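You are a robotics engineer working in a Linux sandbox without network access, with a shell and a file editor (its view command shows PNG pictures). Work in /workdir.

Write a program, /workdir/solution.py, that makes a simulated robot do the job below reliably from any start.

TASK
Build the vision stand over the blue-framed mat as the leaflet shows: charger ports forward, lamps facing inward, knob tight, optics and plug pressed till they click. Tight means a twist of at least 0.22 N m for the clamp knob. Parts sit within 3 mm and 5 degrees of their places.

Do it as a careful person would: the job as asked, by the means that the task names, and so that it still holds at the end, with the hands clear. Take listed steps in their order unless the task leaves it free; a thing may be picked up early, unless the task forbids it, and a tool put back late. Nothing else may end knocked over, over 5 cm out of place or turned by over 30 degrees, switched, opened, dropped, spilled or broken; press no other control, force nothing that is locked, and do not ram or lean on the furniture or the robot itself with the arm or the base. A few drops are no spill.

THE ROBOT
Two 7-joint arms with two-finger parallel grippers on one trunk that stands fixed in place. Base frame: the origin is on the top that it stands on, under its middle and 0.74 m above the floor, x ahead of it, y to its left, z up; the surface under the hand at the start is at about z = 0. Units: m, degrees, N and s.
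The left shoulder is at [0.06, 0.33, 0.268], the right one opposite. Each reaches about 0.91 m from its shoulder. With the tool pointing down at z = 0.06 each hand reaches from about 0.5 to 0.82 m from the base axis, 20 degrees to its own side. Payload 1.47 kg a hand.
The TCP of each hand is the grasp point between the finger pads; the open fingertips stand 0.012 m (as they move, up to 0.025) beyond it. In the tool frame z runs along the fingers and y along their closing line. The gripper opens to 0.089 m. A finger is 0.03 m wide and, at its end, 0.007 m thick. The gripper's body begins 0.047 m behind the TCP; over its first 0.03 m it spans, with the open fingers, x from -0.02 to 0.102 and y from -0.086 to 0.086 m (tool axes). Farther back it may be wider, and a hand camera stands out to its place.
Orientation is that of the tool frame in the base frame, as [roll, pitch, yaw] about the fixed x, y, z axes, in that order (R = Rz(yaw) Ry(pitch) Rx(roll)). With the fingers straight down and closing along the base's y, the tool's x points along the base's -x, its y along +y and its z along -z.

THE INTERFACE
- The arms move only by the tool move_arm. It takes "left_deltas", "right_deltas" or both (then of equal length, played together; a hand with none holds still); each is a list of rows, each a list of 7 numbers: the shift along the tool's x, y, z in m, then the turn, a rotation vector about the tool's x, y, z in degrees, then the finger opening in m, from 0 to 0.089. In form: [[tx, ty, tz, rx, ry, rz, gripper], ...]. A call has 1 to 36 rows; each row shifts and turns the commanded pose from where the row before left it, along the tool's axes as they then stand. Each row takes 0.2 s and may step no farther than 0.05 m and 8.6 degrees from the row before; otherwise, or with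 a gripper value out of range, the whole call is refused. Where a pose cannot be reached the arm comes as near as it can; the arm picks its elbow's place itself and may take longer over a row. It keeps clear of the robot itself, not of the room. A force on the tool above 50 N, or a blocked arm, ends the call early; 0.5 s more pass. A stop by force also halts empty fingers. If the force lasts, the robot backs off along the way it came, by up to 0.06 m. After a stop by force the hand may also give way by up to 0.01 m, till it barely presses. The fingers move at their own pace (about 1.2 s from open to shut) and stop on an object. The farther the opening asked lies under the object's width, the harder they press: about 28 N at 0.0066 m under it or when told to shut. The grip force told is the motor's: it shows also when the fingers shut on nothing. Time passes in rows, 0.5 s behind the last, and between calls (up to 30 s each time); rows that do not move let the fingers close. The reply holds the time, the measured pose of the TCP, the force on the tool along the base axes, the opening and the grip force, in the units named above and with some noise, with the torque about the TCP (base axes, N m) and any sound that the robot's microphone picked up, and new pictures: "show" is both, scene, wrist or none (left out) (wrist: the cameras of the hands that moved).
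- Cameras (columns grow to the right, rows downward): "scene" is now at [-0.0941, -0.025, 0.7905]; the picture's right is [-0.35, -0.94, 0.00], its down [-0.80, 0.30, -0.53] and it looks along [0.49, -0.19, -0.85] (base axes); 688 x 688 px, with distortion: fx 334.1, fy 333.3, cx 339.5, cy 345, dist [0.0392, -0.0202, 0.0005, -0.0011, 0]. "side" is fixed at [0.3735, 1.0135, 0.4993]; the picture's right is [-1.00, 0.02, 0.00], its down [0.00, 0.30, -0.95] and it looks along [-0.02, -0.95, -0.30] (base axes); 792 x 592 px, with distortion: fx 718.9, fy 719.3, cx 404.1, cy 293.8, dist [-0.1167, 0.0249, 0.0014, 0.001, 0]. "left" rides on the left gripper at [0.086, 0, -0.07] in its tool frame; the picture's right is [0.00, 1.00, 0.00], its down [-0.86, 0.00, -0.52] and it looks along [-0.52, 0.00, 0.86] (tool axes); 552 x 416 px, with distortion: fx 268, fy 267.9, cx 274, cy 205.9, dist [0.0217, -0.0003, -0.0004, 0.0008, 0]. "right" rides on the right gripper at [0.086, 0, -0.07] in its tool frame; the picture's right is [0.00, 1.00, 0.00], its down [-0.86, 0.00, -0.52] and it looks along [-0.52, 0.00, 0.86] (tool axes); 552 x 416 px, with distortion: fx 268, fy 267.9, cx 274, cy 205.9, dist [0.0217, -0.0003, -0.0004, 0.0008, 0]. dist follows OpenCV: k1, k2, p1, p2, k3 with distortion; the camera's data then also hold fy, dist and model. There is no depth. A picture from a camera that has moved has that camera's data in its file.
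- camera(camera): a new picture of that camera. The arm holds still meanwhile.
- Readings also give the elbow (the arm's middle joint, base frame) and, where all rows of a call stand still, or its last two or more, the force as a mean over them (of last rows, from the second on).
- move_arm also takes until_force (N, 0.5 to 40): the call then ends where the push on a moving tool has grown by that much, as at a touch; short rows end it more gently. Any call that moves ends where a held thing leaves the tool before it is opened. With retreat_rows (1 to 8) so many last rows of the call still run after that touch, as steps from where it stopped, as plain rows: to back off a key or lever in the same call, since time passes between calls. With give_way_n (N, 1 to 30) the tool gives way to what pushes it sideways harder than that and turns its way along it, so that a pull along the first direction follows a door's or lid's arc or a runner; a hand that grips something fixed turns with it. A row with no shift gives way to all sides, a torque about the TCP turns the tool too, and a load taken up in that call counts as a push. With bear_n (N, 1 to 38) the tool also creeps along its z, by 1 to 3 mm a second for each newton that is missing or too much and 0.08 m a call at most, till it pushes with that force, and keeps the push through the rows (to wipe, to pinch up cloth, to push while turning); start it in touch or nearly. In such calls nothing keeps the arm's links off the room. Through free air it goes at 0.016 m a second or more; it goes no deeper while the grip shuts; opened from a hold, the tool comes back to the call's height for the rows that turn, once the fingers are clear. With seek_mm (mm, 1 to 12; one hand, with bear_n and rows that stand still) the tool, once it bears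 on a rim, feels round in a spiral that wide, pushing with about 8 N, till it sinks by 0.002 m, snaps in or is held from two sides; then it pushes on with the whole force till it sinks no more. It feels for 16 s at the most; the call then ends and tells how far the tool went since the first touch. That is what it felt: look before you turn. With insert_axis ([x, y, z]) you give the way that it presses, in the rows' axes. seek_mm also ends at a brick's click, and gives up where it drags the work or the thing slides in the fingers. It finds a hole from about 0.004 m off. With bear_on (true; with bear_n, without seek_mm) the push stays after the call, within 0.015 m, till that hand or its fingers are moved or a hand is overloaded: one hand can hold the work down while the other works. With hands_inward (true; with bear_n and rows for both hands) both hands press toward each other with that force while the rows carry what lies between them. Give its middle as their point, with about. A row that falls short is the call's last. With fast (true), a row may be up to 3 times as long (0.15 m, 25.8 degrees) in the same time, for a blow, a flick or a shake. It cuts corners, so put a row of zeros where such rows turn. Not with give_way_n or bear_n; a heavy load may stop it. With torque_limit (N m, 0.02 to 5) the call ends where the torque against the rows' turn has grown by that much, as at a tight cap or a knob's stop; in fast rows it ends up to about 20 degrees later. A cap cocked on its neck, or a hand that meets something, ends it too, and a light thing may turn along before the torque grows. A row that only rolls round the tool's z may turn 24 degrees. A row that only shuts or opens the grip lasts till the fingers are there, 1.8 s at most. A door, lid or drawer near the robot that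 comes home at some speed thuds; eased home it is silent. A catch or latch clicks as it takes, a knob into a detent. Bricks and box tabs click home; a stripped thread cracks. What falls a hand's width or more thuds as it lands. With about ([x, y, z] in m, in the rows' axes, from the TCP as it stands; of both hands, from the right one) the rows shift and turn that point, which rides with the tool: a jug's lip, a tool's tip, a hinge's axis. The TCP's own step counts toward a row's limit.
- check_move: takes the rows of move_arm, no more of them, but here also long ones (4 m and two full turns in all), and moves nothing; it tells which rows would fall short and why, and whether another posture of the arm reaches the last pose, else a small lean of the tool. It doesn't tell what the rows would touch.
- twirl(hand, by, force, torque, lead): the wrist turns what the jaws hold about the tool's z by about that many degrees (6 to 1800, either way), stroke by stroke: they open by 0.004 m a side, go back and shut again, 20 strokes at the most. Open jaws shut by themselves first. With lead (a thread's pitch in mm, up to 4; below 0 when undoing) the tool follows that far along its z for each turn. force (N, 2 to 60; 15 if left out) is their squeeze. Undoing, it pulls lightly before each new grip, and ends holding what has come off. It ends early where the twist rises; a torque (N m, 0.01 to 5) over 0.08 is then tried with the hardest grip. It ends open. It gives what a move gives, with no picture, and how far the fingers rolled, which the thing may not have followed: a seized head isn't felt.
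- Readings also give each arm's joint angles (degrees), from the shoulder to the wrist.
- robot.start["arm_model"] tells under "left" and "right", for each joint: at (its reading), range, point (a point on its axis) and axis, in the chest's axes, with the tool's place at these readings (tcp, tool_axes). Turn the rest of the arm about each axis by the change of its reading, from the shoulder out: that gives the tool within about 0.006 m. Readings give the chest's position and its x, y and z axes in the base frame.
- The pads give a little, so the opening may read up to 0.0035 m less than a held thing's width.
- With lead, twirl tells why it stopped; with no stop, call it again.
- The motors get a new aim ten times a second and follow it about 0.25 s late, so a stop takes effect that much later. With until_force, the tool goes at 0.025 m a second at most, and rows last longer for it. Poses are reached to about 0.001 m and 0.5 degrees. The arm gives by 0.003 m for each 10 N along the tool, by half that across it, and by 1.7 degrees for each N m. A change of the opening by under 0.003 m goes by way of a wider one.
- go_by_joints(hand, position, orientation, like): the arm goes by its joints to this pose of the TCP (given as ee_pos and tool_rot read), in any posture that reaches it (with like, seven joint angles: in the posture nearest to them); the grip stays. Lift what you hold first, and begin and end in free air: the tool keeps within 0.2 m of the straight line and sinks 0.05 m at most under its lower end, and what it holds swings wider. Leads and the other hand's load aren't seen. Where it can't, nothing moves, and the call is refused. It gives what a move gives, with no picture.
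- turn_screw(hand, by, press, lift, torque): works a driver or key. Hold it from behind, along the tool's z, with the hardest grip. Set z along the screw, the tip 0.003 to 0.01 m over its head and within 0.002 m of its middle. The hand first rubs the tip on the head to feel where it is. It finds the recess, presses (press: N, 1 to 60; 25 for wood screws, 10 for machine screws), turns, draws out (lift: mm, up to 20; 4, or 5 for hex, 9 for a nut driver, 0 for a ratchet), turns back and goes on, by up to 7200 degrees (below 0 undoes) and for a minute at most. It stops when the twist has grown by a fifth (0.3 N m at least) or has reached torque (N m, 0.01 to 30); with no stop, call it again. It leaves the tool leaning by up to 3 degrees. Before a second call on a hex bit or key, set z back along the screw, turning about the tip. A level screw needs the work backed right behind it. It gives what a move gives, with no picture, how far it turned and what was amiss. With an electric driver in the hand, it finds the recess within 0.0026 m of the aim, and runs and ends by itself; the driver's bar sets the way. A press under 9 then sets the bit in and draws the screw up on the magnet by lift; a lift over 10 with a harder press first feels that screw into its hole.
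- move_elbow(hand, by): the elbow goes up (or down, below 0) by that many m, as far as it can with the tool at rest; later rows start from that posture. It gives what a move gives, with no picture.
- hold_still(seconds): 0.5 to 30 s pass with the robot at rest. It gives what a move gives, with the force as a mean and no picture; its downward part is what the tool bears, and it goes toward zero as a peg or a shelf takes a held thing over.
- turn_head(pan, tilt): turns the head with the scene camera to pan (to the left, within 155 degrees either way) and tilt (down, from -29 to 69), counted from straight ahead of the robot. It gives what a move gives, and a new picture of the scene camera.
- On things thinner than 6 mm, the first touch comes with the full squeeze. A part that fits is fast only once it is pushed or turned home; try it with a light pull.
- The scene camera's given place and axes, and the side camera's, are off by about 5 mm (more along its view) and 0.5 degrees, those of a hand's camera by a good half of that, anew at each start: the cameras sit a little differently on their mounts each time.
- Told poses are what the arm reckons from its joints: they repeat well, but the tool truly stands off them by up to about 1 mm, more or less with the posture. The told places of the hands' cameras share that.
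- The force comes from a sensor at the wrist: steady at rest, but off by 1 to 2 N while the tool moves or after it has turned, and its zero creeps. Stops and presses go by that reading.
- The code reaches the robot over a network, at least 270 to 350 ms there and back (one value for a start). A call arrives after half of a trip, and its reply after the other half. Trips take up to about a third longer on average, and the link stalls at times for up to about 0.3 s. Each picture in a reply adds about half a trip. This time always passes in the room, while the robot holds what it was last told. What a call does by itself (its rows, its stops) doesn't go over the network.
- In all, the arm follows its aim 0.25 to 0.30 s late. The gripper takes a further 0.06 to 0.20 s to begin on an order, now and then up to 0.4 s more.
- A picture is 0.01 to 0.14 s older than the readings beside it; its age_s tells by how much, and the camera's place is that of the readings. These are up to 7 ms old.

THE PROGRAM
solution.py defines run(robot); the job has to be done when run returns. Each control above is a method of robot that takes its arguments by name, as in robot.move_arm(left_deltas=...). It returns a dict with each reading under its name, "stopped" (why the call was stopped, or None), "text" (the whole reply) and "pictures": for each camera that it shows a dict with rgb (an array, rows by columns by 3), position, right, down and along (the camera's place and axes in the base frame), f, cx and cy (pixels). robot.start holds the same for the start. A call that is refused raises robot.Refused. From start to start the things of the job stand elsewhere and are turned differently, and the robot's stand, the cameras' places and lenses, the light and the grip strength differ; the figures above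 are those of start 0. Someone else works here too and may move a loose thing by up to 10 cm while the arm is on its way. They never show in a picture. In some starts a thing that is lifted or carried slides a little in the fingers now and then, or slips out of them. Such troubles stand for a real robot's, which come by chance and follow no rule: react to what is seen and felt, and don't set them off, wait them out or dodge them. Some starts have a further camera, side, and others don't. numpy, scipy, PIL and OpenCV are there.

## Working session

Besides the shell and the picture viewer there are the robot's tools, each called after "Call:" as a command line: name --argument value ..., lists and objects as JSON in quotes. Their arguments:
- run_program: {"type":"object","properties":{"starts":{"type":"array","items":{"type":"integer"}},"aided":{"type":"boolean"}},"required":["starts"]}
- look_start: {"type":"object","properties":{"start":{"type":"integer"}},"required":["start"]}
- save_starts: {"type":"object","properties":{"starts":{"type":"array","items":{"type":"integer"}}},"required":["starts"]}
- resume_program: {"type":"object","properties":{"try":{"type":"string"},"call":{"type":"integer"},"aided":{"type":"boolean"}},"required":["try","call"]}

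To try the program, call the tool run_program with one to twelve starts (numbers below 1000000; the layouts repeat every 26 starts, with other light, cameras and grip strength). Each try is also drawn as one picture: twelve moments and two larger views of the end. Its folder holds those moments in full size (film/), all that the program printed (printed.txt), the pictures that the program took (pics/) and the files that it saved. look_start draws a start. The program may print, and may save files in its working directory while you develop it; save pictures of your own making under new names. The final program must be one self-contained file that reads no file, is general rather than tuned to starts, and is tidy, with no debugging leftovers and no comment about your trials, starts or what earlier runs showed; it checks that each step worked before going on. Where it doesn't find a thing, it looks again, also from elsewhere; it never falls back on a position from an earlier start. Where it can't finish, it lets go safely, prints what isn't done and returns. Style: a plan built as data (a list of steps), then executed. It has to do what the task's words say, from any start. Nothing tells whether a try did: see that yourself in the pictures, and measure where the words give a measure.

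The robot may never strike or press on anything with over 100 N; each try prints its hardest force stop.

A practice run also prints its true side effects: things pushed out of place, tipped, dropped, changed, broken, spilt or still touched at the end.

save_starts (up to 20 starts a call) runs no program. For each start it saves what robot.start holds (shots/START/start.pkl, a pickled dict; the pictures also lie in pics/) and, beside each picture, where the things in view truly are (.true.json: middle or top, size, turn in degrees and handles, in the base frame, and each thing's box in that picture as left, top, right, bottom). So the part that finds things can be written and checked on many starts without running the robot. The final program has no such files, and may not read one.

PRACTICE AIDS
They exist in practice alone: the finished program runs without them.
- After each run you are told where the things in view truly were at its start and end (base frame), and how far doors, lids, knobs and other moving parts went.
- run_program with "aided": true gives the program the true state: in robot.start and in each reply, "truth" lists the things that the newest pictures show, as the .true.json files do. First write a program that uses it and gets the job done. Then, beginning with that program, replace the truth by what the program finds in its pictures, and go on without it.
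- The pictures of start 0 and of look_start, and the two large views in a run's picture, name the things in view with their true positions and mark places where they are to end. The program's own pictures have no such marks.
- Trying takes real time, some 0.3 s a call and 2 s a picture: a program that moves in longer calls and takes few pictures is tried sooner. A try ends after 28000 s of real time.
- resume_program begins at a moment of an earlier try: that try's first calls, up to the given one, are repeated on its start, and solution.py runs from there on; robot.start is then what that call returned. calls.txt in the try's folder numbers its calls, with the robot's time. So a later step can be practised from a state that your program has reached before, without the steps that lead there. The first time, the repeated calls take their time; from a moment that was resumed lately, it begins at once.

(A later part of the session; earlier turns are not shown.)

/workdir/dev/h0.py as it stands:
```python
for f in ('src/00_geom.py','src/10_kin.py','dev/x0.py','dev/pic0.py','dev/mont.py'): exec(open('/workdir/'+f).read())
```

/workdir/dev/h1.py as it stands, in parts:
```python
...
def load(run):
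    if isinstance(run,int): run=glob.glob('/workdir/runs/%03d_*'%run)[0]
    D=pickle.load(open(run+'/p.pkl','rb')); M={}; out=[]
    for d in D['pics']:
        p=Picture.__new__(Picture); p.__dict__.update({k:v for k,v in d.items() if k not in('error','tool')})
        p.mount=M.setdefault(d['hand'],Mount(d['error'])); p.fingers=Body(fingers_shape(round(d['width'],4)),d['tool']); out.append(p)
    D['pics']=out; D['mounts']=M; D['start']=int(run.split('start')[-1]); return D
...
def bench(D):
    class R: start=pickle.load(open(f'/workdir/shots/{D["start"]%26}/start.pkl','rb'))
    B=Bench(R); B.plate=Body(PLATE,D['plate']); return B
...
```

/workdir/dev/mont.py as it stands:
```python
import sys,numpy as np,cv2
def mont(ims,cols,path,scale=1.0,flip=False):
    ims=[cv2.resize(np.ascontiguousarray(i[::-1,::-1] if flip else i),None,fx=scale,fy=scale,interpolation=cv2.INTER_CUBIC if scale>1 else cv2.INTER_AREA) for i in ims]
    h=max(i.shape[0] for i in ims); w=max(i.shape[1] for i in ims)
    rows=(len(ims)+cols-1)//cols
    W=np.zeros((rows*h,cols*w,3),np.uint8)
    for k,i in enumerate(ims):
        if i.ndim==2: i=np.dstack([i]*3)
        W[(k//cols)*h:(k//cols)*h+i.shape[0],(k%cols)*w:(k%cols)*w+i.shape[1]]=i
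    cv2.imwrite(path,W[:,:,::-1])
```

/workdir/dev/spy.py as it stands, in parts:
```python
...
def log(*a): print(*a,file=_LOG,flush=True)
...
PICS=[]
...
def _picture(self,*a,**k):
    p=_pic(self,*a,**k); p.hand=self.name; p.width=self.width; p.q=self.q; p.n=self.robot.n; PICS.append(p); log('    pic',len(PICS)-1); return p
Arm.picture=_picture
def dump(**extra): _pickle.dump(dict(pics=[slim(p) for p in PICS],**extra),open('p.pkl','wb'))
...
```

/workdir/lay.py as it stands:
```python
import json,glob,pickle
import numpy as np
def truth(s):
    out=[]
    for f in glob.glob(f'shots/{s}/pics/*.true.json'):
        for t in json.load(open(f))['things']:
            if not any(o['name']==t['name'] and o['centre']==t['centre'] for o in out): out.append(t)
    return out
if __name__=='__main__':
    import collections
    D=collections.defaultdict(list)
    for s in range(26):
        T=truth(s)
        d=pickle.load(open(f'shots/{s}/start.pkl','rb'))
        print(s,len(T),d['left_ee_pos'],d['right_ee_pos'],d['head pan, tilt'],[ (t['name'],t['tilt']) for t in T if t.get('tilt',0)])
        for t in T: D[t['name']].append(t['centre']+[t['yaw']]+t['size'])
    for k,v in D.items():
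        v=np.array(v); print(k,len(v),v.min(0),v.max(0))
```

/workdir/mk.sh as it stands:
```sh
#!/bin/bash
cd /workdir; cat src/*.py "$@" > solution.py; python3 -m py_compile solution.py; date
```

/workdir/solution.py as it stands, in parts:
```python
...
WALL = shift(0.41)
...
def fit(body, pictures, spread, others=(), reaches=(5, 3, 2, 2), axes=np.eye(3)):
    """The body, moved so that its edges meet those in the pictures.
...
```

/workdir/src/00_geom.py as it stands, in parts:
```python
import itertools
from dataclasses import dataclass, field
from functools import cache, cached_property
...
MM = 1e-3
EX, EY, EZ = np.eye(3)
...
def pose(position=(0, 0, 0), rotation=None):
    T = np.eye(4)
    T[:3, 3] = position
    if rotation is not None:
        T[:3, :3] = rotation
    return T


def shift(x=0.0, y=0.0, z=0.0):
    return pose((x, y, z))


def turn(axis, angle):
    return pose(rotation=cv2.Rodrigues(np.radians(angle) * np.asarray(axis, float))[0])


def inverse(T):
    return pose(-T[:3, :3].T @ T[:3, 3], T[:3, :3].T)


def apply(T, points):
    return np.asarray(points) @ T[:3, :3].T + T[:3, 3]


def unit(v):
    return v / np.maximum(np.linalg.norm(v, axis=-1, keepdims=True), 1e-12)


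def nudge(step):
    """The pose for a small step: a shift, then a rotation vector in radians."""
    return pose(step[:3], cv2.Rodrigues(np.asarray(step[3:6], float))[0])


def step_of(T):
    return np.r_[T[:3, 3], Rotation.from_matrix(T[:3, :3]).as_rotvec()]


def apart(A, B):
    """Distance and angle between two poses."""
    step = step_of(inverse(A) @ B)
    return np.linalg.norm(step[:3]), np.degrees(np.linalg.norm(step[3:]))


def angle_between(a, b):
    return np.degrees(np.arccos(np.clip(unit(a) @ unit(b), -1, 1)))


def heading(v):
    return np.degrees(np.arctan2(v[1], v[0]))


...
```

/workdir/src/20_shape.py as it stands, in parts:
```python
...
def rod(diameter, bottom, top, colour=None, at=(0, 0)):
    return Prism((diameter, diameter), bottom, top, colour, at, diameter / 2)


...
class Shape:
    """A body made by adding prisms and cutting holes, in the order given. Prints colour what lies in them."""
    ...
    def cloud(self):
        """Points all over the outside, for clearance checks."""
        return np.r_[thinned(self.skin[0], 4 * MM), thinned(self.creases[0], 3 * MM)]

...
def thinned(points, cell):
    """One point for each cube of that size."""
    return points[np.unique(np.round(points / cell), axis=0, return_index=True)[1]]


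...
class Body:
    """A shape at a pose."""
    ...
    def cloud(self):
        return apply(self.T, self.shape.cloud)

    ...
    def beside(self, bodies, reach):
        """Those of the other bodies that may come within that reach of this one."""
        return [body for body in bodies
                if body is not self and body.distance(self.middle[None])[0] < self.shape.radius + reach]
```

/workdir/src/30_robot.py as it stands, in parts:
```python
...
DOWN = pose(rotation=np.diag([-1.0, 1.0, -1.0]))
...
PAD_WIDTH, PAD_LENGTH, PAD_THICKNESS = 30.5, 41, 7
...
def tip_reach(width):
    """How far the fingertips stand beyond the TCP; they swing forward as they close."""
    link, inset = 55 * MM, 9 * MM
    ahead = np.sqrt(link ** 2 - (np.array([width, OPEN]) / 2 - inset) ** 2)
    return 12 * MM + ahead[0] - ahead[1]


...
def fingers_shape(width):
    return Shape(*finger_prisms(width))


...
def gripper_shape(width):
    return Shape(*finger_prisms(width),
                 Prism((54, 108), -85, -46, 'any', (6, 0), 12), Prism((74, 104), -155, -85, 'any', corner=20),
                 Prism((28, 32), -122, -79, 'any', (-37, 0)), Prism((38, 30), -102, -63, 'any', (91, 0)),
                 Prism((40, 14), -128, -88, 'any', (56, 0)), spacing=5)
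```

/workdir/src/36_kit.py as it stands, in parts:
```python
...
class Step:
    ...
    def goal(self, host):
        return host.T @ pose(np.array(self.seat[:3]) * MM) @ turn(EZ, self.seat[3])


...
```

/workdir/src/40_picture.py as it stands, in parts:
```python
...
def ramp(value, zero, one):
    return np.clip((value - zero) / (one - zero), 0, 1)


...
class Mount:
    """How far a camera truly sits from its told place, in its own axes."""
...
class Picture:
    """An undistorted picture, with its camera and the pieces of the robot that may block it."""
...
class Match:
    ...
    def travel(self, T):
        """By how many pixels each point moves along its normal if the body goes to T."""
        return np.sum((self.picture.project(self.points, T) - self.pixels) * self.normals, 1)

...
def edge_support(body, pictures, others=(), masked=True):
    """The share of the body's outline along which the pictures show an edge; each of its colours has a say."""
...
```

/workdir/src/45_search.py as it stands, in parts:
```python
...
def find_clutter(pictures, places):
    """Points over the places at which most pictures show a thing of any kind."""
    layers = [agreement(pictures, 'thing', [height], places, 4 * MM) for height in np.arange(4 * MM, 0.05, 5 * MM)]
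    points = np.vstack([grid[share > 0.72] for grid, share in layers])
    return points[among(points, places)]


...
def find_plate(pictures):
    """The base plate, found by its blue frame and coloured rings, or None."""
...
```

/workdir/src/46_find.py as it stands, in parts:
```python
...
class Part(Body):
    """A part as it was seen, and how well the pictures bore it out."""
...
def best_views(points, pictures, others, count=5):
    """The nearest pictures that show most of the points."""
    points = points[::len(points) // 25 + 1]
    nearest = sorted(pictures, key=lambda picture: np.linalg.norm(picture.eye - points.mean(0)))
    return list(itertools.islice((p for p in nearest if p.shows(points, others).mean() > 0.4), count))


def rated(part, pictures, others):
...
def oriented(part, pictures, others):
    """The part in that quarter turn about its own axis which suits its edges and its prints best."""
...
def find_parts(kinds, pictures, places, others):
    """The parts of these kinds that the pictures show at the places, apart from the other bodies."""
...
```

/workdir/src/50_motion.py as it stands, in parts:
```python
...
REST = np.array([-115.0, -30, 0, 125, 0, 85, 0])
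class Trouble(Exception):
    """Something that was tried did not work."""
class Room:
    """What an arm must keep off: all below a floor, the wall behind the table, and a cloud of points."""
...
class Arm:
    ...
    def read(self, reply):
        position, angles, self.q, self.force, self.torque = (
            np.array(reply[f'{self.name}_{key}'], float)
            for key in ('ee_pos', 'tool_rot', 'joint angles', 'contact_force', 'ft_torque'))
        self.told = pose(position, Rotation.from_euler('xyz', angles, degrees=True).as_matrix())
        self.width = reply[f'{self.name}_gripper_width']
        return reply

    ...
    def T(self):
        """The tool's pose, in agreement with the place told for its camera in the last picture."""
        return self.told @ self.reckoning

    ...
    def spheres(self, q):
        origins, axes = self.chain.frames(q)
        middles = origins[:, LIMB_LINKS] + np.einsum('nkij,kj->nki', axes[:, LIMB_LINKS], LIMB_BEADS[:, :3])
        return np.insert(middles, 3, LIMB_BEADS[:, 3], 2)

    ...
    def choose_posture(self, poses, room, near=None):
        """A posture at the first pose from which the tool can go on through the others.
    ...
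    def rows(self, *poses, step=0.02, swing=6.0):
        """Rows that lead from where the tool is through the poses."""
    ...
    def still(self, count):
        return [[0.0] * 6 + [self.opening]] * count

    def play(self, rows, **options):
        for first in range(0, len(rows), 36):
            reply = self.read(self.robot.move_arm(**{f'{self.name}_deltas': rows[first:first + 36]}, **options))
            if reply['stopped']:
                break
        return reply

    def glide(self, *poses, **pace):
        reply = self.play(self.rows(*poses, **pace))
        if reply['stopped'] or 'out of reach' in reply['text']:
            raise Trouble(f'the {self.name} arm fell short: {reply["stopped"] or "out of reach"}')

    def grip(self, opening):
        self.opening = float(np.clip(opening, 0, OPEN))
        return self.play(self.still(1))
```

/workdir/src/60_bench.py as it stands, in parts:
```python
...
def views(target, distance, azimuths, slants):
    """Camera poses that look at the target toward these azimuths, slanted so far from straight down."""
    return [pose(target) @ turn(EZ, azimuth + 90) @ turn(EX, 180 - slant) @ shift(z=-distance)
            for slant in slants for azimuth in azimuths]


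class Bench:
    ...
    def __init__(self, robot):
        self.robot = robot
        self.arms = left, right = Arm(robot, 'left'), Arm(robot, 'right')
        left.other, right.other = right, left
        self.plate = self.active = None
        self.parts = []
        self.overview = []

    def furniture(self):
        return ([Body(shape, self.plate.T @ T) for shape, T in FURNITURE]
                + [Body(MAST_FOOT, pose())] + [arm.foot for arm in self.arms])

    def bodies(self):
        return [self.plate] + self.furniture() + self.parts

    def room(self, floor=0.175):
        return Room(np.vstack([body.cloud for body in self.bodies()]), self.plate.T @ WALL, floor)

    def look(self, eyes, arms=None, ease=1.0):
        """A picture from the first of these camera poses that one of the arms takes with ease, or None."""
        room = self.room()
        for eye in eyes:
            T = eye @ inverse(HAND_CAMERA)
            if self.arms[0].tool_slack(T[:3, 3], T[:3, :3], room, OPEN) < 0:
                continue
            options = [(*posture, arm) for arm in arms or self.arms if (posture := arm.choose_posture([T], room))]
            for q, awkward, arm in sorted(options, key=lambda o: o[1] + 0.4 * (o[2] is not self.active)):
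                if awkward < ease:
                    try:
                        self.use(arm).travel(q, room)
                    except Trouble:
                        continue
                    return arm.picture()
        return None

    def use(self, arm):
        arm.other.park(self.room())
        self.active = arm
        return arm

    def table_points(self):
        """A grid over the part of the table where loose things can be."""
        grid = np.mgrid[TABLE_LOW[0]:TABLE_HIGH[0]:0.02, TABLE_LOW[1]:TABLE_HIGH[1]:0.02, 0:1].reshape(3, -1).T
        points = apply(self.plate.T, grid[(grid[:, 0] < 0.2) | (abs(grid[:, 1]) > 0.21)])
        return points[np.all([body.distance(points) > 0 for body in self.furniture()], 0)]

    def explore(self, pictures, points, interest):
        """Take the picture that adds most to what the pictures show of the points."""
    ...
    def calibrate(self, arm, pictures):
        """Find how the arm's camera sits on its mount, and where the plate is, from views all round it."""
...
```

View /workdir/pics/a.png

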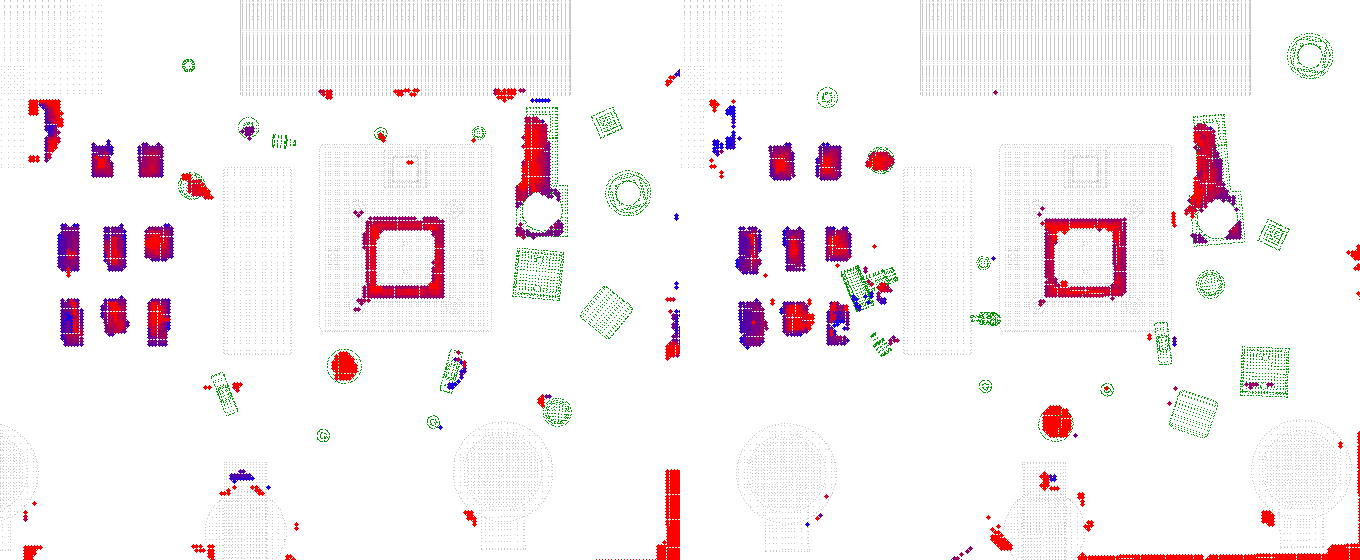

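```bash
cd /workdir && cat > src/70_grasp.py <<'E'
# ---------------------------------------------------------------- choosing grasps

AZIMUTHS = range(0, 360, 15)
PITCHES = (0, 15, -15, 30, -30, 45, -45, 60, -60, 90, -90, 75, -75, 110, -110, 135, -135, 180)
# How far the pads sit aside of the handle's middle, and how far their tips pass it.
OFFSETS = np.mgrid[-0.015:0.0151:0.002 * 1.25, 0:1, -0.006:0.0201:0.002].reshape(3, -1).T
LEAST_GAP = 2.5 * MM
KEEP_OUT = Shape(rod(140, 0, 200, 'any'), spacing=10)


@dataclass(frozen=True)
class Grasp:
    """A way to hold a kind of part: round its axis by the azimuth, leaning from it by the pitch."""
    kind: Kind
    azimuth: int
    pitch: int

    @property
    def width(self):
        return round(2 * self.kind.handle.half[int(self.azimuth % 180 == 0)], 4)

    def tool(self, offset=(0, 0, 0)):
        """The tool's pose in the part's frame."""
        handle = self.kind.handle
        return (shift(*handle.at, (handle.bottom + handle.top) / 2) @ turn(EZ, self.azimuth) @ DOWN
                @ turn(EY, self.pitch) @ pose(offset) @ shift(z=-tip_reach(self.width)))


@cache
def looseness(kind, across, pitch):
    """For each of OFFSETS, how poorly the pads hold the handle and clear the rest of the part."""
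    grasp, handle = Grasp(kind, across, pitch), kind.handle
    flat, half = handle.half[across // 90] - handle.corner, (handle.top - handle.bottom) / 2
    face = np.mgrid[-flat:flat + 1e-6:MM, 0:1, -half:half + 1e-6:MM].reshape(3, -1).T @ turn(EY, pitch)[:3, :3]
    x, _, z = np.moveaxis(face - OFFSETS[:, None], -1, 0)
    inside = np.min([PAD_WIDTH * MM / 2 - abs(x), -z, PAD_LENGTH * MM + z], 0)
    weights = ramp(inside, 0, MM) + 1e-9
    weights /= weights.sum(1, keepdims=True)
    spread = np.sqrt(np.maximum(weights @ np.sum(face ** 2, 1) - np.sum((weights @ face) ** 2, 1), 0))
    cost = (2 * ramp(spread, 4.2 * MM, MM) + 1.5 * ramp(inside.max(1), 13 * MM, 3 * MM)
            + abs(OFFSETS[:, 0]) / 0.03 + abs(OFFSETS[:, 2] - 0.01) / 0.05)
    clear = clearance(grasp.tool(), grasp.width + 2 * LEAST_GAP, Body(kind.shape, pose()), OFFSETS)
    return np.where((inside.max(1) > 2.4 * MM) & (clear > 0), cost, np.inf)


@cache
def gripper_points(opening):
    """Points on the gripper, and how far each must keep off things."""
    fingers, whole = fingers_shape(opening).cloud, thinned(gripper_shape(opening).cloud, 8 * MM)
    points = np.r_[fingers[fingers[:, 2] > -0.025], whole[whole[:, 2] <= -0.025]]
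    return points, 0.8 * MM + 6 * MM * ramp(points[:, 2], 0, -0.07)


def clearance(tool, opening, body, offsets=np.zeros((1, 3))):
    """How much more room than it needs the gripper has from the body, at each offset of the tool."""
    points, margins = gripper_points(opening)
    points, offsets = apply(tool, points), offsets @ tool[:3, :3].T
    near = body.distance(points + offsets.mean(0)) - margins < 0.01 + np.linalg.norm(offsets - offsets.mean(0), axis=1).max()
    return np.min(body.distance(points[near] + offsets[:, None]) - margins[near], 1, initial=0.01)


class Table:
    @staticmethod
    def distance(points):
        return points[..., 2] - 0.6 * MM


class Clutter:
    """Points at which things of unknown kinds seem to be."""

    def __init__(self, points):
        self.tree = cKDTree(points)

    def distance(self, points):
        return self.tree.query(points, distance_upper_bound=0.05)[0] - 2 * MM


class Site:
    """A part where it is to be taken up or set down, with all that is round it."""

    def __init__(self, part, bodies, bench, cost=0.0):
        self.part, self.bench, self.cost = part, bench, cost
        self.bodies = part.beside(bodies + [Body(KEEP_OUT, arm.foot.T) for arm in bench.arms], 0.2)
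        self.clutter = Clutter(bench.clutter())
        self.crowding, self.access = cache(self.crowding), cache(self.access)

    def tightness(self, tool, opening, offsets):
        """For each offset, how hard it is to keep the gripper clear; infinite where it is not."""
        cost = np.zeros(len(offsets))
        for body in (Table, *self.bodies, self.clutter):
            free = np.isfinite(cost)
            if free.any():
                room = clearance(tool, opening, body, offsets[free])
                blocked = 4 if body is self.clutter else np.inf
                cost[free] += np.where(room > 0, ramp(room, 0.01, 0) ** 3, blocked)
        return cost

    def crowding(self, grasp):
        """For each of OFFSETS, how hard that grasp is here."""
        cost = looseness(grasp.kind, grasp.azimuth % 180 if grasp.kind.sides else 0, grasp.pitch) / 2
        tool = self.part.T @ grasp.tool()
        lean = angle_between(tool[:3, 2], -EZ)
        cost = cost + ((lean / 45) ** 2 + lean / 90 + 3 * abs(tool[2, 1]) if lean < 66 else np.inf)
        free = np.isfinite(cost)
        cost[free] += self.tightness(tool, grasp.width + 2 * LEAST_GAP, OFFSETS[free])
        return cost

    def opening(self, grasp, offset):
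        """How wide the fingers can open here."""
        openings = [round(grasp.width + 2 * gap, 4) for gap in (0.007, 0.005, 0.0035, LEAST_GAP)]
        costs = [self.tightness(self.part.T @ grasp.tool(), opening, offset[None])[0] for opening in openings]
        return next(opening for opening, cost in zip(openings, costs) if cost <= costs[-1] + 0.3)

    def paths(self, grasp, offset):
        """Ways from free air down to the grasp: straight, or slanting in toward the nearest arm's foot."""
        tool = self.part.T @ grasp.tool(offset)
        away = unit(min(((tool[:3, 3] - arm.foot.middle) * [1, 1, 0] for arm in self.bench.arms), key=np.linalg.norm))
        lifts = np.arange(0, max(self.bench.floor(self.part) + 0.02 - self.part.cloud[:, 2].min(), 0.07) + 0.02, 0.02)
        for slant in (0 * away, 0.4 * away, 0.9 * away):
            path = [pose(lift * EZ + max(lift - 0.02, 0) * slant) @ tool for lift in lifts[::-1]]
            if all(clearance(T, grasp.width + 2 * LEAST_GAP, body)[0] > 0 for T in path[:-1] for body in self.bodies):
                yield path

    def access(self, arm, grasp, index):
        """The arm's way down to the grasp: its awkwardness, the posture at its top, and its poses."""
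        for path in self.paths(grasp, OFFSETS[index]):
            if found := arm.choose_posture(path, self.room):
                return found[1], found[0], path
        return np.inf, None, None

    @cached_property
    def room(self):
        return self.bench.room(floor=0.03)


@dataclass
class Move:
    """One arm takes a part from one site to another. The two grasps are the same to a symmetric part."""
    cost: float
    arm: Arm
    index: int
    source: Site
    take: Grasp
    target: Site
    give: Grasp

    @property
    def offset(self):
        return OFFSETS[self.index]

    @property
    def ends(self):
        return (self.source, self.take), (self.target, self.give)


def choose_move(source, targets, arms, failed, limit=12.0):
    """The easiest move from the source to one of the targets, or None."""
    kind, best, usual = source.part.kind, None, 0.5
    azimuths = AZIMUTHS[::6] if kind.sides else AZIMUTHS
    for pitch in PITCHES:
        if best and abs(pitch) / 90 + (pitch / 45) ** 2 / 2 > best.cost - 1.5:
            break
        moves = []
        for a, target in itertools.product(azimuths, targets):
            take = Grasp(kind, a, pitch)
            for b in azimuths if np.isfinite(source.crowding(take).min()) else ():
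                if (a - b) * kind.sides % 360 == 0:
                    give = Grasp(kind, b, pitch)
                    costs = source.crowding(take) + target.crowding(give) + target.cost
                    moves += [Move(costs.min() + penalty, arm, costs.argmin(), source, take, target, give)
                              for arm, penalty in arms.items() if costs.min() + penalty < limit]
        known = {}

        def estimate(move):
            return move.cost + sum(known.get((move.arm, *end), usual) for end in move.ends)

        while moves and estimate(move := min(moves, key=estimate)) < (best.cost - 0.2 if best else limit):
            for site, grasp in move.ends:
                if (move.arm, site, grasp) not in known:
                    tool = site.part.T @ grasp.tool(move.offset)
                    alike = sum(arm is move.arm and np.all(np.less(apart(tool, T), (0.02, 20))) for arm, T in failed)
                    known[move.arm, site, grasp] = max(site.access(move.arm, grasp, move.index)[0], usual) + alike
                    break
            else:
                best = replace(move, cost=estimate(move))
    return best


E
python3 - <<'E'
s=open('src/00_geom.py').read()
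s=s.replace("dataclass, field","dataclass, field, replace"); open('src/00_geom.py','w').write(s)
s=open('src/60_bench.py').read()
s=s.replace("        self.parts = []\n        self.overview = []\n","        self.loose, self.built, self.overview = [], {}, []\n        self.things = np.zeros((0, 3))\n")
s=s.replace("self.furniture() + self.parts","self.furniture() + self.loose + list(self.built.values())")
s=s.replace('''    def room(self, floor=0.175):
        return Room(np.vstack([body.cloud for body in self.bodies()]), self.plate.T @ WALL, floor)
''','''    def others(self, part):
        return [body for body in self.bodies() if body is not part]

    def clutter(self):
        """The points of things that are none of the known bodies."""
        known = cKDTree(np.vstack([body.cloud[:, :2] for body in self.bodies()]))
        return self.things[known.query(self.things[:, :2])[0] > 7 * MM]

    def floor(self, load=None):
        """The height under which a loose part may be anywhere."""
        held = [load] + [arm.load for arm in self.arms]
        kinds = {step.kind for step in PLAN if step not in self.built} - {part.kind for part in held if part}
        return max([0.07] + [kind.shape.high[2] + 6 * MM for kind in kinds])

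    def room(self, floor=None):
        return Room(np.vstack([body.cloud for body in self.bodies()]), self.plate.T @ WALL, floor or self.floor())
''')
s=s.rstrip('\n')+'''

    def survey(self):
        """Find the plate, calibrate the cameras of both hands on it, and find the loose parts."""
        self.plate = find_plate([Picture(self.robot.start['pictures'][name], Mount()) for name in ('scene', 'left', 'right')])
        self.handicaps = {}
        for arm in self.arms:
            middle = self.plate.T[:3, 3]
            azimuths = heading(middle - self.use(arm).chain.shoulder) + np.array([0, -20, 20, -40, 40])
            pictures = [self.look(views(middle, 0.32, azimuths + aside, (slant, slant + 10, slant - 10)), [arm])
                        for aside, slant in ((-80, 25), (0, 42), (80, 25), (170, 15))]
            pictures = [picture for picture in pictures if picture]
            if len(pictures) >= 3:
                self.calibrate(arm, pictures)
                self.overview += pictures
                self.handicaps[arm] = 0.0
        places = self.table_points()
        x, y, _ = apply(inverse(self.plate.T), places).T
        for _ in range(10):
            self.overview.append(self.explore(self.overview, places, ramp(y, 0.48, 0.36) * ramp(x, -0.4, -0.3)))
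        self.things = find_clutter(self.overview, places)
        self.loose = find_parts(KIT, self.overview, places, self.bodies())
        self.loose = [oriented(part, self.overview, self.others(part)) for part in self.loose]


'''
s=s.replace("for arm in arms or self.arms if","for arm in arms or self.handicaps if")
open('src/60_bench.py','w').write(s)
E
cat > dev/t_gr.py <<'E'
exec(open('dev/h1.py').read())
K={k.name:k for k in KIT}
for s in sys.argv[1:]:
    D=load(f'runs/013_start{s}'); B=bench(D); P=B.table_points()
    B.loose=[Part(K[n].shape,T,K[n],r) for n,T,r in pickle.load(open(f'/tmp/found{s}.pkl','rb'))]
    B.things=find_clutter(D['pics'],P)
    for a in B.arms: a.q=REST.copy(); a.waiting=a.spheres(a.q)[0]
    for st in PLAN:
        t0=time.time(); p=[p for p in B.loose if p.kind is st.kind][0]
        host=B.plate if st.host is None else [v for v in B.built.values() if v.kind is st.host][0]
        O=B.others(p); g=p.at(st.goal(host))
        m=choose_move(Site(p,O,B),[Site(g,O,B)],{a:0 for a in B.arms},[])
        print(s,st.kind.name,round(p.tilt),'%.1fs'%(time.time()-t0),m and ('%.1f'%m.cost,m.arm.name,m.take.pitch,m.give.azimuth,m.offset[::2]*1e3,m.source.opening(m.take,m.offset).item()))
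        B.loose.remove(p); B.built[st]=g
E
export OMP_NUM_THREADS=1 OPENBLAS_NUM_THREADS=1; python3 dev/t_gr.py 0
```

```text
0 black peg 0 10.0s ('4.5', 'left', -30, 300, array([-7.5,  4. ]), 0.03)
0 yellow peg 0 9.5s ('2.6', 'left', 0, 45, array([0., 4.]), 0.03)
0 green peg 0 1.4s ('1.6', 'left', 0, 45, array([0., 6.]), 0.03)
0 red peg 89 2.4s ('10.4', 'left', -30, 300, array([ 7.5, -4. ]), 0.03)
0 part nest 0 4.6s ('2.8', 'left', 15, 90, array([ 0., -2.]), 0.072)
0 charger 0 4.9s ('2.5', 'right', 0, 0, array([0., 2.]), 0.066)
0 side lamp 0 3.7s ('1.8', 'left', -15, 270, array([ 0., 10.]), 0.068)
0 side lamp 0 2.3s ('1.6', 'left', 15, 90, array([ 0., 10.]), 0.068)
0 column 0 0.5s ('1.0', 'right', 0, 90, array([ 0., 10.]), 0.044)
0 camera arm 0 1.0s ('2.3', 'right', 0, 0, array([0., 2.]), 0.0534)
0 clamp collar 0 6.6s ('4.3', 'left', 0, 90, array([0., 2.]), 0.04)
0 clamp knob 0 1.8s ('1.1', 'left', 0, 120, array([0., 6.]), 0.048)
0 purple pin 0 1.5s ('1.2', 'right', 0, 165, array([0., 4.]), 0.031)
0 ring light 0 5.7s ('2.6', 'right', 0, 120, array([0., 6.]), 0.072)
0 lens 0 7.1s ('7.6', 'right', -15, 300, array([5., 0.]), 0.05)
0 camera 0 1.0s ('1.0', 'left', 0, 120, array([ 0., 10.]), 0.058)
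0 radio plug 0 0.8s ('1.0', 'left', 0, 120, array([0., 8.]), 0.028)
```

```bash
cd /workdir && cat > src/80_job.py <<'E'
# ---------------------------------------------------------------- doing the steps

class Builder(Bench):
    """Carries out the steps of the plan."""

    def host(self, step):
        return next((part for part in self.built.values() if part.kind is step.host), self.plate)

    def recheck(self, part, picture):
        """Correct the part's pose by a new picture."""
        others = part.beside(self.others(part), 0.12)
        if part.tilt < 1:
            T = fit(part, [picture], (2, 2, 0.2, 0, 0, 4 * bool(part.kind.sides)), others, search=10)
        else:
            T = fit(part, [picture] + best_views(part.cloud, self.overview, others), (2, 2, 2, 6, 6, 6), others, search=10)
        seen = rated(part.at(T), [picture], others)
        log('recheck', part.kind.name, np.round(apart(part.T, T), 4), round(seen.rating, 2), seen.info, seen.middle * 1e3)
        if seen.rating < 0.15:
            raise Trouble(f'the {part.kind.name} is not where it was')
        part.T = T

    def take(self, move):
        arm, part, grasp = self.use(move.arm), move.source.part, move.take
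        _, posture, path = move.source.access(arm, grasp, move.index)
        arm.travel(posture, self.room())
        arm.opening = move.source.opening(grasp, move.offset)
        self.recheck(part, arm.picture())
        low = part.cloud[:, 2].max() + 0.045
        self.recheck(part, arm.picture(*[T for T in path if T[2, 3] > low]))
        correction = part.T @ grasp.tool(move.offset) @ inverse(path[-1])
        path = [correction @ T if T[2, 3] < low + 0.02 else T for T in path]
        arm.play(arm.rows(*[T for T in path if T[2, 3] < low + 0.02], step=0.005), until_force=5)
        log('short', apart(arm.T, path[-1]))
        if apart(arm.T, path[-1])[0] > 3 * MM:
            raise Trouble(f'the fingers did not get round the {part.kind.name}')
        arm.grip(grasp.width - 0.01)
        arm.play(arm.still(2))
        log('width', arm.width - grasp.width)
        if abs(arm.width - grasp.width + 1.5 * MM) > 4 * MM:
            raise Trouble(f'the fingers missed the {part.kind.name}')
        error = step_of(inverse(arm.T) @ path[-1]) * [1, 0, 1, 0, 1, 0]
        arm.load = part.at(nudge(error) @ inverse(move.give.tool(move.offset)))
        self.things = self.clutter()
        self.loose.remove(part)
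        arm.glide(*path[-2::-1])

    def give(self, move, step):
        arm, host = move.arm, self.host(step)
        _, posture, path = move.target.access(arm, move.give, move.index)
        arm.travel(posture, self.room())
        above = shift(z=step.depth * MM + 0.014) @ path[-1]
        picture = arm.picture(*[T for T in path if T[2, 3] > above[2, 3]], above)
        picture.tag = 'give'
        held = arm.load.at(arm.T @ arm.load.T)
        picture.extra = [(step.kind.name, held.T), (step.host and step.host.name, host.T)]
        others = host.beside(self.others(host), 0.1) + [held]
        T = fit(host, [picture], (1.5, 1.5, 0.5, 0.1, 0.1, 1), others, search=8)
        log('host', step_of(inverse(step.goal(host)) @ step.goal(Body(host.shape, T))) * [1e3, 1e3, 1e3, 57, 57, 57], round(edge_support(Body(host.shape, T), [picture], others), 2))
        host.T = T
        T = fit(held, [picture], (1, 0.5, 0.5, 0.1, 1, 0.1), search=8, axes=arm.T[:3, :3], masked=False)
        log('held', (held.at(T).middle - held.middle) @ arm.T[:3, :3] * 1e3, round(apart(T, held.T)[1], 1), round(edge_support(held.at(T), [picture], masked=False), 2))
        picture.extra += [(step.kind.name, T), (step.host and step.host.name, host.T)]
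        arm.load.T = inverse(arm.T) @ T
        seat = step.goal(host) @ inverse(arm.load.T)
        arm.glide(shift(z=step.depth * MM + 0.004) @ seat)
        arm.play(arm.rows(shift(z=-0.002) @ seat, step=0.0015), until_force=4)
        log('short', (arm.T - seat)[:3, 3] * 1e3)
        if step.finish == 'screw':
            arm.play(arm.still(5), bear_n=6)
            arm.load = None
            for _ in range(4):
                reply = arm.read(self.robot.twirl(hand=arm.name, by=1800, force=20, torque=0.35, lead=1.25))
                log('short', (arm.T - seat)[:3, 3] * 1e3)
                if reply['stopped']:
                    break
        elif arm.T[2, 3] - seat[2, 3] > 2.5 * MM:
            arm.play(arm.still(5), bear_n=25 if step.finish == 'click' else 12, seek_mm=4, insert_axis=(-arm.T[2, :3]).tolist())
            log('short', (arm.T - seat)[:3, 3] * 1e3)
        elif step.finish == 'click':
            arm.play(arm.still(6), bear_n=25)
            log('short', (arm.T - seat)[:3, 3] * 1e3)
        arm.load = None
        arm.grip(move.target.opening(move.give, move.offset))
        picture = arm.picture(shift(z=0.045) @ arm.T)
        picture.tag = 'done'
        part = self.built[step] = move.target.part.at(step.goal(host))
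        T = fit(part, [picture], (0.5, 0.5, 3, 0.3, 0.3, 2), part.beside(self.others(part), 0.1), search=10)
        picture.extra = [(step.kind.name, part.T), (step.host and step.host.name, host.T)]
        log('seated', step_of(inverse(part.T) @ T) * [1e3, 1e3, 1e3, 57, 57, 57], part.middle * 1e3, truth_near(self.robot, part))
        arm.glide(path[0])

    def carry_out(self, step):
        part = max((part for part in self.loose if part.kind is step.kind), key=lambda part: part.rating)
        others = self.others(part)
        move = choose_move(Site(part, others, self), [Site(part.at(step.goal(self.host(step))), others, self)], self.handicaps, [])
        log('STEP', step.kind.name, round(move.cost, 1), move.arm.name, move.take.pitch, move.give.azimuth, move.offset * 1e3)
        self.take(move)
        self.give(move, step)


E
cat >> dev/spy.py <<'E'
def truth_near(robot,part):
    ts=[t for t in robot.truth or [] if part.kind.name.split()[-1] in t['name'].split()[-1]]
    if not ts: return ''
    t=min(ts,key=lambda t:np.linalg.norm(part.middle-t['centre'])); return 'TRUE',t['centre'],t['yaw'],t['tilt'],t['foot_top_z']
E
python3 - <<'E'
s=open('dev/spy.py').read()
s=s.replace("PICS.append(p); log(","PICS.append(p); [o.__dict__.pop(k,0) for o in PICS[18:-12] for k in ('smooth','light','colours','grain')]; log(")
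open('dev/spy.py','w').write(s)
E
cat > dev/e11.py <<'E'
@guarded
def run(robot):
    B=Builder(robot)
    try:
        B.survey()
        for p in B.loose: log(p.kind.name,round(p.rating,2),p.middle*1e3,round(p.tilt))
        for step in PLAN: B.carry_out(step)
    finally:
        dump(plate=B.plate.T)
E
./mk.sh dev/spy.py dev/e11.py
```

```text
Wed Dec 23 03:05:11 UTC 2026
```

Call:
run_program --starts '[3,11,16]' --aided true

```text
start 3: the program ran to its end; ended at 1264 s after 429 calls; force stops 0; side effects: none; picture: runs/014_start3/film.png
truly, at the start (base frame, m): corner peg middle [0.203, -0.02, 0.015], turned 42.0 degrees; corner peg middle [0.255, 0.075, 0.015], turned -43.0 degrees; corner peg middle [0.139, 0.11, 0.015], turned -18.0 degrees; corner peg middle [0.513, 0.002, 0.015], turned 42.0 degrees; side lamp middle [0.48, 0.189, 0.032], turned -17.0 degrees; side lamp middle [0.206, 0.185, 0.032], turned 131.0 degrees; part nest middle [0.141, -0.171, 0.008], turned -40.0 degrees; demo charger middle [0.275, -0.293, 0.015], turned 53.0 degrees; column middle [0.504, -0.322, 0.085], turned 111.0 degrees; camera arm middle [0.444, -0.23, 0.01], turned -90.0 degrees; clamp collar middle [0.376, 0.204, 0.005], turned 33.0 degrees; clamp knob middle [0.492, 0.088, 0.011], turned -93.0 degrees; ring light middle [0.024, -0.226, 0.014], turned 158.0 degrees; lens middle [0.581, -0.313, 0.021], turned 35.0 degrees; camera middle [0.128, -0.049, 0.019], turned 12.0 degrees; radio plug middle [0.227, -0.147, 0.018], turned 63.0 degrees
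truly, at the end (base frame, m): corner peg middle [0.273, 0.007, 0.019], turned 178.0 degrees; corner peg middle [0.273, -0.117, 0.019], turned -125.0 degrees; corner peg middle [0.397, 0.007, 0.019], turned 34.0 degrees; corner peg middle [0.397, -0.117, 0.019], turned 176.0 degrees; side lamp middle [0.335, -0.148, 0.036], turned 90.0 degrees; side lamp middle [0.335, 0.038, 0.036], turned -90.0 degrees; part nest middle [0.335, -0.055, 0.024], turned -90.0 degrees; demo charger middle [0.334, -0.055, 0.039], turned -90.0 degrees; column middle [0.447, -0.055, 0.101], turned -180.0 degrees; camera arm middle [0.384, -0.056, 0.155], turned -90.0 degrees; clamp collar middle [0.446, -0.056, 0.17], turned 28.0 degrees; clamp knob middle [0.447, -0.056, 0.186], turned -77.0 degrees; ring light middle [0.333, -0.056, 0.155], turned 113.0 degrees; lens middle [0.333, -0.056, 0.167], turned -56.0 degrees; camera middle [0.333, -0.056, 0.201], turned -95.0 degrees; radio plug middle [0.333, -0.056, 0.228], turned 51.0 degrees
1054 857 03:23:25

start 11: the program ran to its end; ended at 1112 s after 375 calls; force stops 1, the hardest at 50 N; side effects: vision ring is still touched; picture: runs/014_start11/film.png
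truly, at the start (base frame, m): corner peg middle [0.125, 0.125, 0.015], turned -3.0 degrees; corner peg middle [0.467, 0.122, 0.015], turned 138.0 degrees; corner peg middle [0.172, 0.1, 0.015], turned -72.0 degrees; corner peg middle [0.183, -0.228, 0.015], turned 78.0 degrees; side lamp middle [0.15, -0.041, 0.032], turned 98.0 degrees; side lamp middle [0.202, -0.001, 0.032], turned -2.0 degrees; part nest middle [0.079, -0.126, 0.008], turned -54.0 degrees; demo charger middle [0.376, -0.363, 0.015], turned -58.0 degrees; column middle [0.502, -0.132, 0.085], turned -54.0 degrees; camera arm middle [0.444, -0.28, 0.01], turned -90.0 degrees; clamp collar middle [0.142, 0.182, 0.005], turned -162.0 degrees; clamp knob middle [0.541, 0.178, 0.011], turned -68.0 degrees; ring light middle [0.247, -0.263, 0.014], turned 80.0 degrees; lens middle [0.19, -0.352, 0.021], turned -40.0 degrees; camera middle [0.52, -0.372, 0.019], turned 1.0 degrees; radio plug middle [0.122, 0.004, 0.018], turned 119.0 degrees
truly, at the end (base frame, m): corner peg middle [0.273, -0.043, 0.019], turned -95.0 degrees; corner peg middle [0.273, -0.167, 0.019], turned -19.0 degrees; corner peg middle [0.397, -0.043, 0.019], turned -160.0 degrees; corner peg middle [0.397, -0.167, 0.019], turned -144.0 degrees; side lamp middle [0.335, -0.012, 0.036], turned -90.0 degrees; side lamp middle [0.335, -0.198, 0.036], turned 90.0 degrees; part nest middle [0.335, -0.105, 0.024], turned -90.0 degrees; demo charger middle [0.334, -0.105, 0.039], turned -90.0 degrees; column middle [0.448, -0.105, 0.101], turned -180.0 degrees; camera arm middle [0.384, -0.105, 0.155], turned -90.0 degrees; clamp collar middle [0.447, -0.104, 0.17], turned -13.0 degrees; clamp knob middle [0.447, -0.105, 0.186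], turned 174.0 degrees; ring light middle [0.508, -0.238, 0.773], turned 61.0 degrees; lens middle [0.19, -0.352, 0.021], turned -40.0 degrees; camera middle [0.52, -0.372, 0.019], turned 1.0 degrees; radio plug middle [0.122, 0.004, 0.018], turned 119.0 degrees
CRASH Trouble('the right arm has no clear way')
968 742 03:21:59

start 16: the program ran to its end; ended at 317 s after 106 calls; force stops 0; side effects: none; picture: runs/014_start16/film.png
truly, at the start (base frame, m): corner peg middle [0.145, -0.102, 0.015], turned 39.0 degrees; corner peg middle [0.361, -0.037, 0.015], turned -126.0 degrees; corner peg middle [0.414, -0.023, 0.015], turned -86.0 degrees; corner peg middle [0.131, -0.148, 0.015], turned -49.0 degrees; side lamp middle [0.109, -0.208, 0.032], turned -42.0 degrees; side lamp middle [0.117, -0.055, 0.032], turned -89.0 degrees; part nest middle [0.145, -0.463, 0.008], turned -74.0 degrees; demo charger middle [0.305, -0.496, 0.015], turned 46.0 degrees; column middle [0.414, -0.619, 0.085], turned -178.0 degrees; camera arm middle [0.444, -0.48, 0.01], turned -90.0 degrees; clamp collar middle [0.498, -0.243, 0.005], turned -157.0 degrees; clamp knob middle [0.487, -0.059, 0.011], turned 120.0 degrees; ring light middle [0.03, -0.551, 0.014], turned 110.0 degrees; lens middle [0.442, -0.553, 0.021], turned 113.0 degrees; camera middle [0.336, -0.583, 0.019], turned 24.0 degrees; radio plug middle [0.163, -0.29, 0.018], turned 71.0 degrees
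truly, at the end (base frame, m): corner peg middle [0.145, -0.102, 0.015], turned 39.0 degrees; corner peg middle [0.417, 0.012, 0.008], turned -49.0 degrees; corner peg middle [0.397, -0.243, 0.019], turned -69.0 degrees; corner peg middle [0.397, -0.367, 0.019], turned -140.0 degrees; side lamp middle [0.109, -0.208, 0.032], turned -42.0 degrees; side lamp middle [0.117, -0.055, 0.032], turned -89.0 degrees; part nest middle [0.145, -0.463, 0.008], turned -74.0 degrees; demo charger middle [0.305, -0.496, 0.015], turned 46.0 degrees; column middle [0.414, -0.619, 0.085], turned -178.0 degrees; camera arm middle [0.444, -0.48, 0.01], turned -90.0 degrees; clamp collar middle [0.498, -0.243, 0.005], turned -157.0 degrees; clamp knob middle [0.487, -0.059, 0.011], turned 120.0 degrees; ring light middle [0.03, -0.551, 0.014], turned 110.0 degrees; lens middle [0.442, -0.553, 0.021], turned 113.0 degrees; camera middle [0.336, -0.583, 0.019], turned 24.0 degrees; radio plug middle [0.163, -0.29, 0.018], turned 71.0 degrees
CRASH Trouble('the green peg is not where it was')
350 168 03:11:42
```

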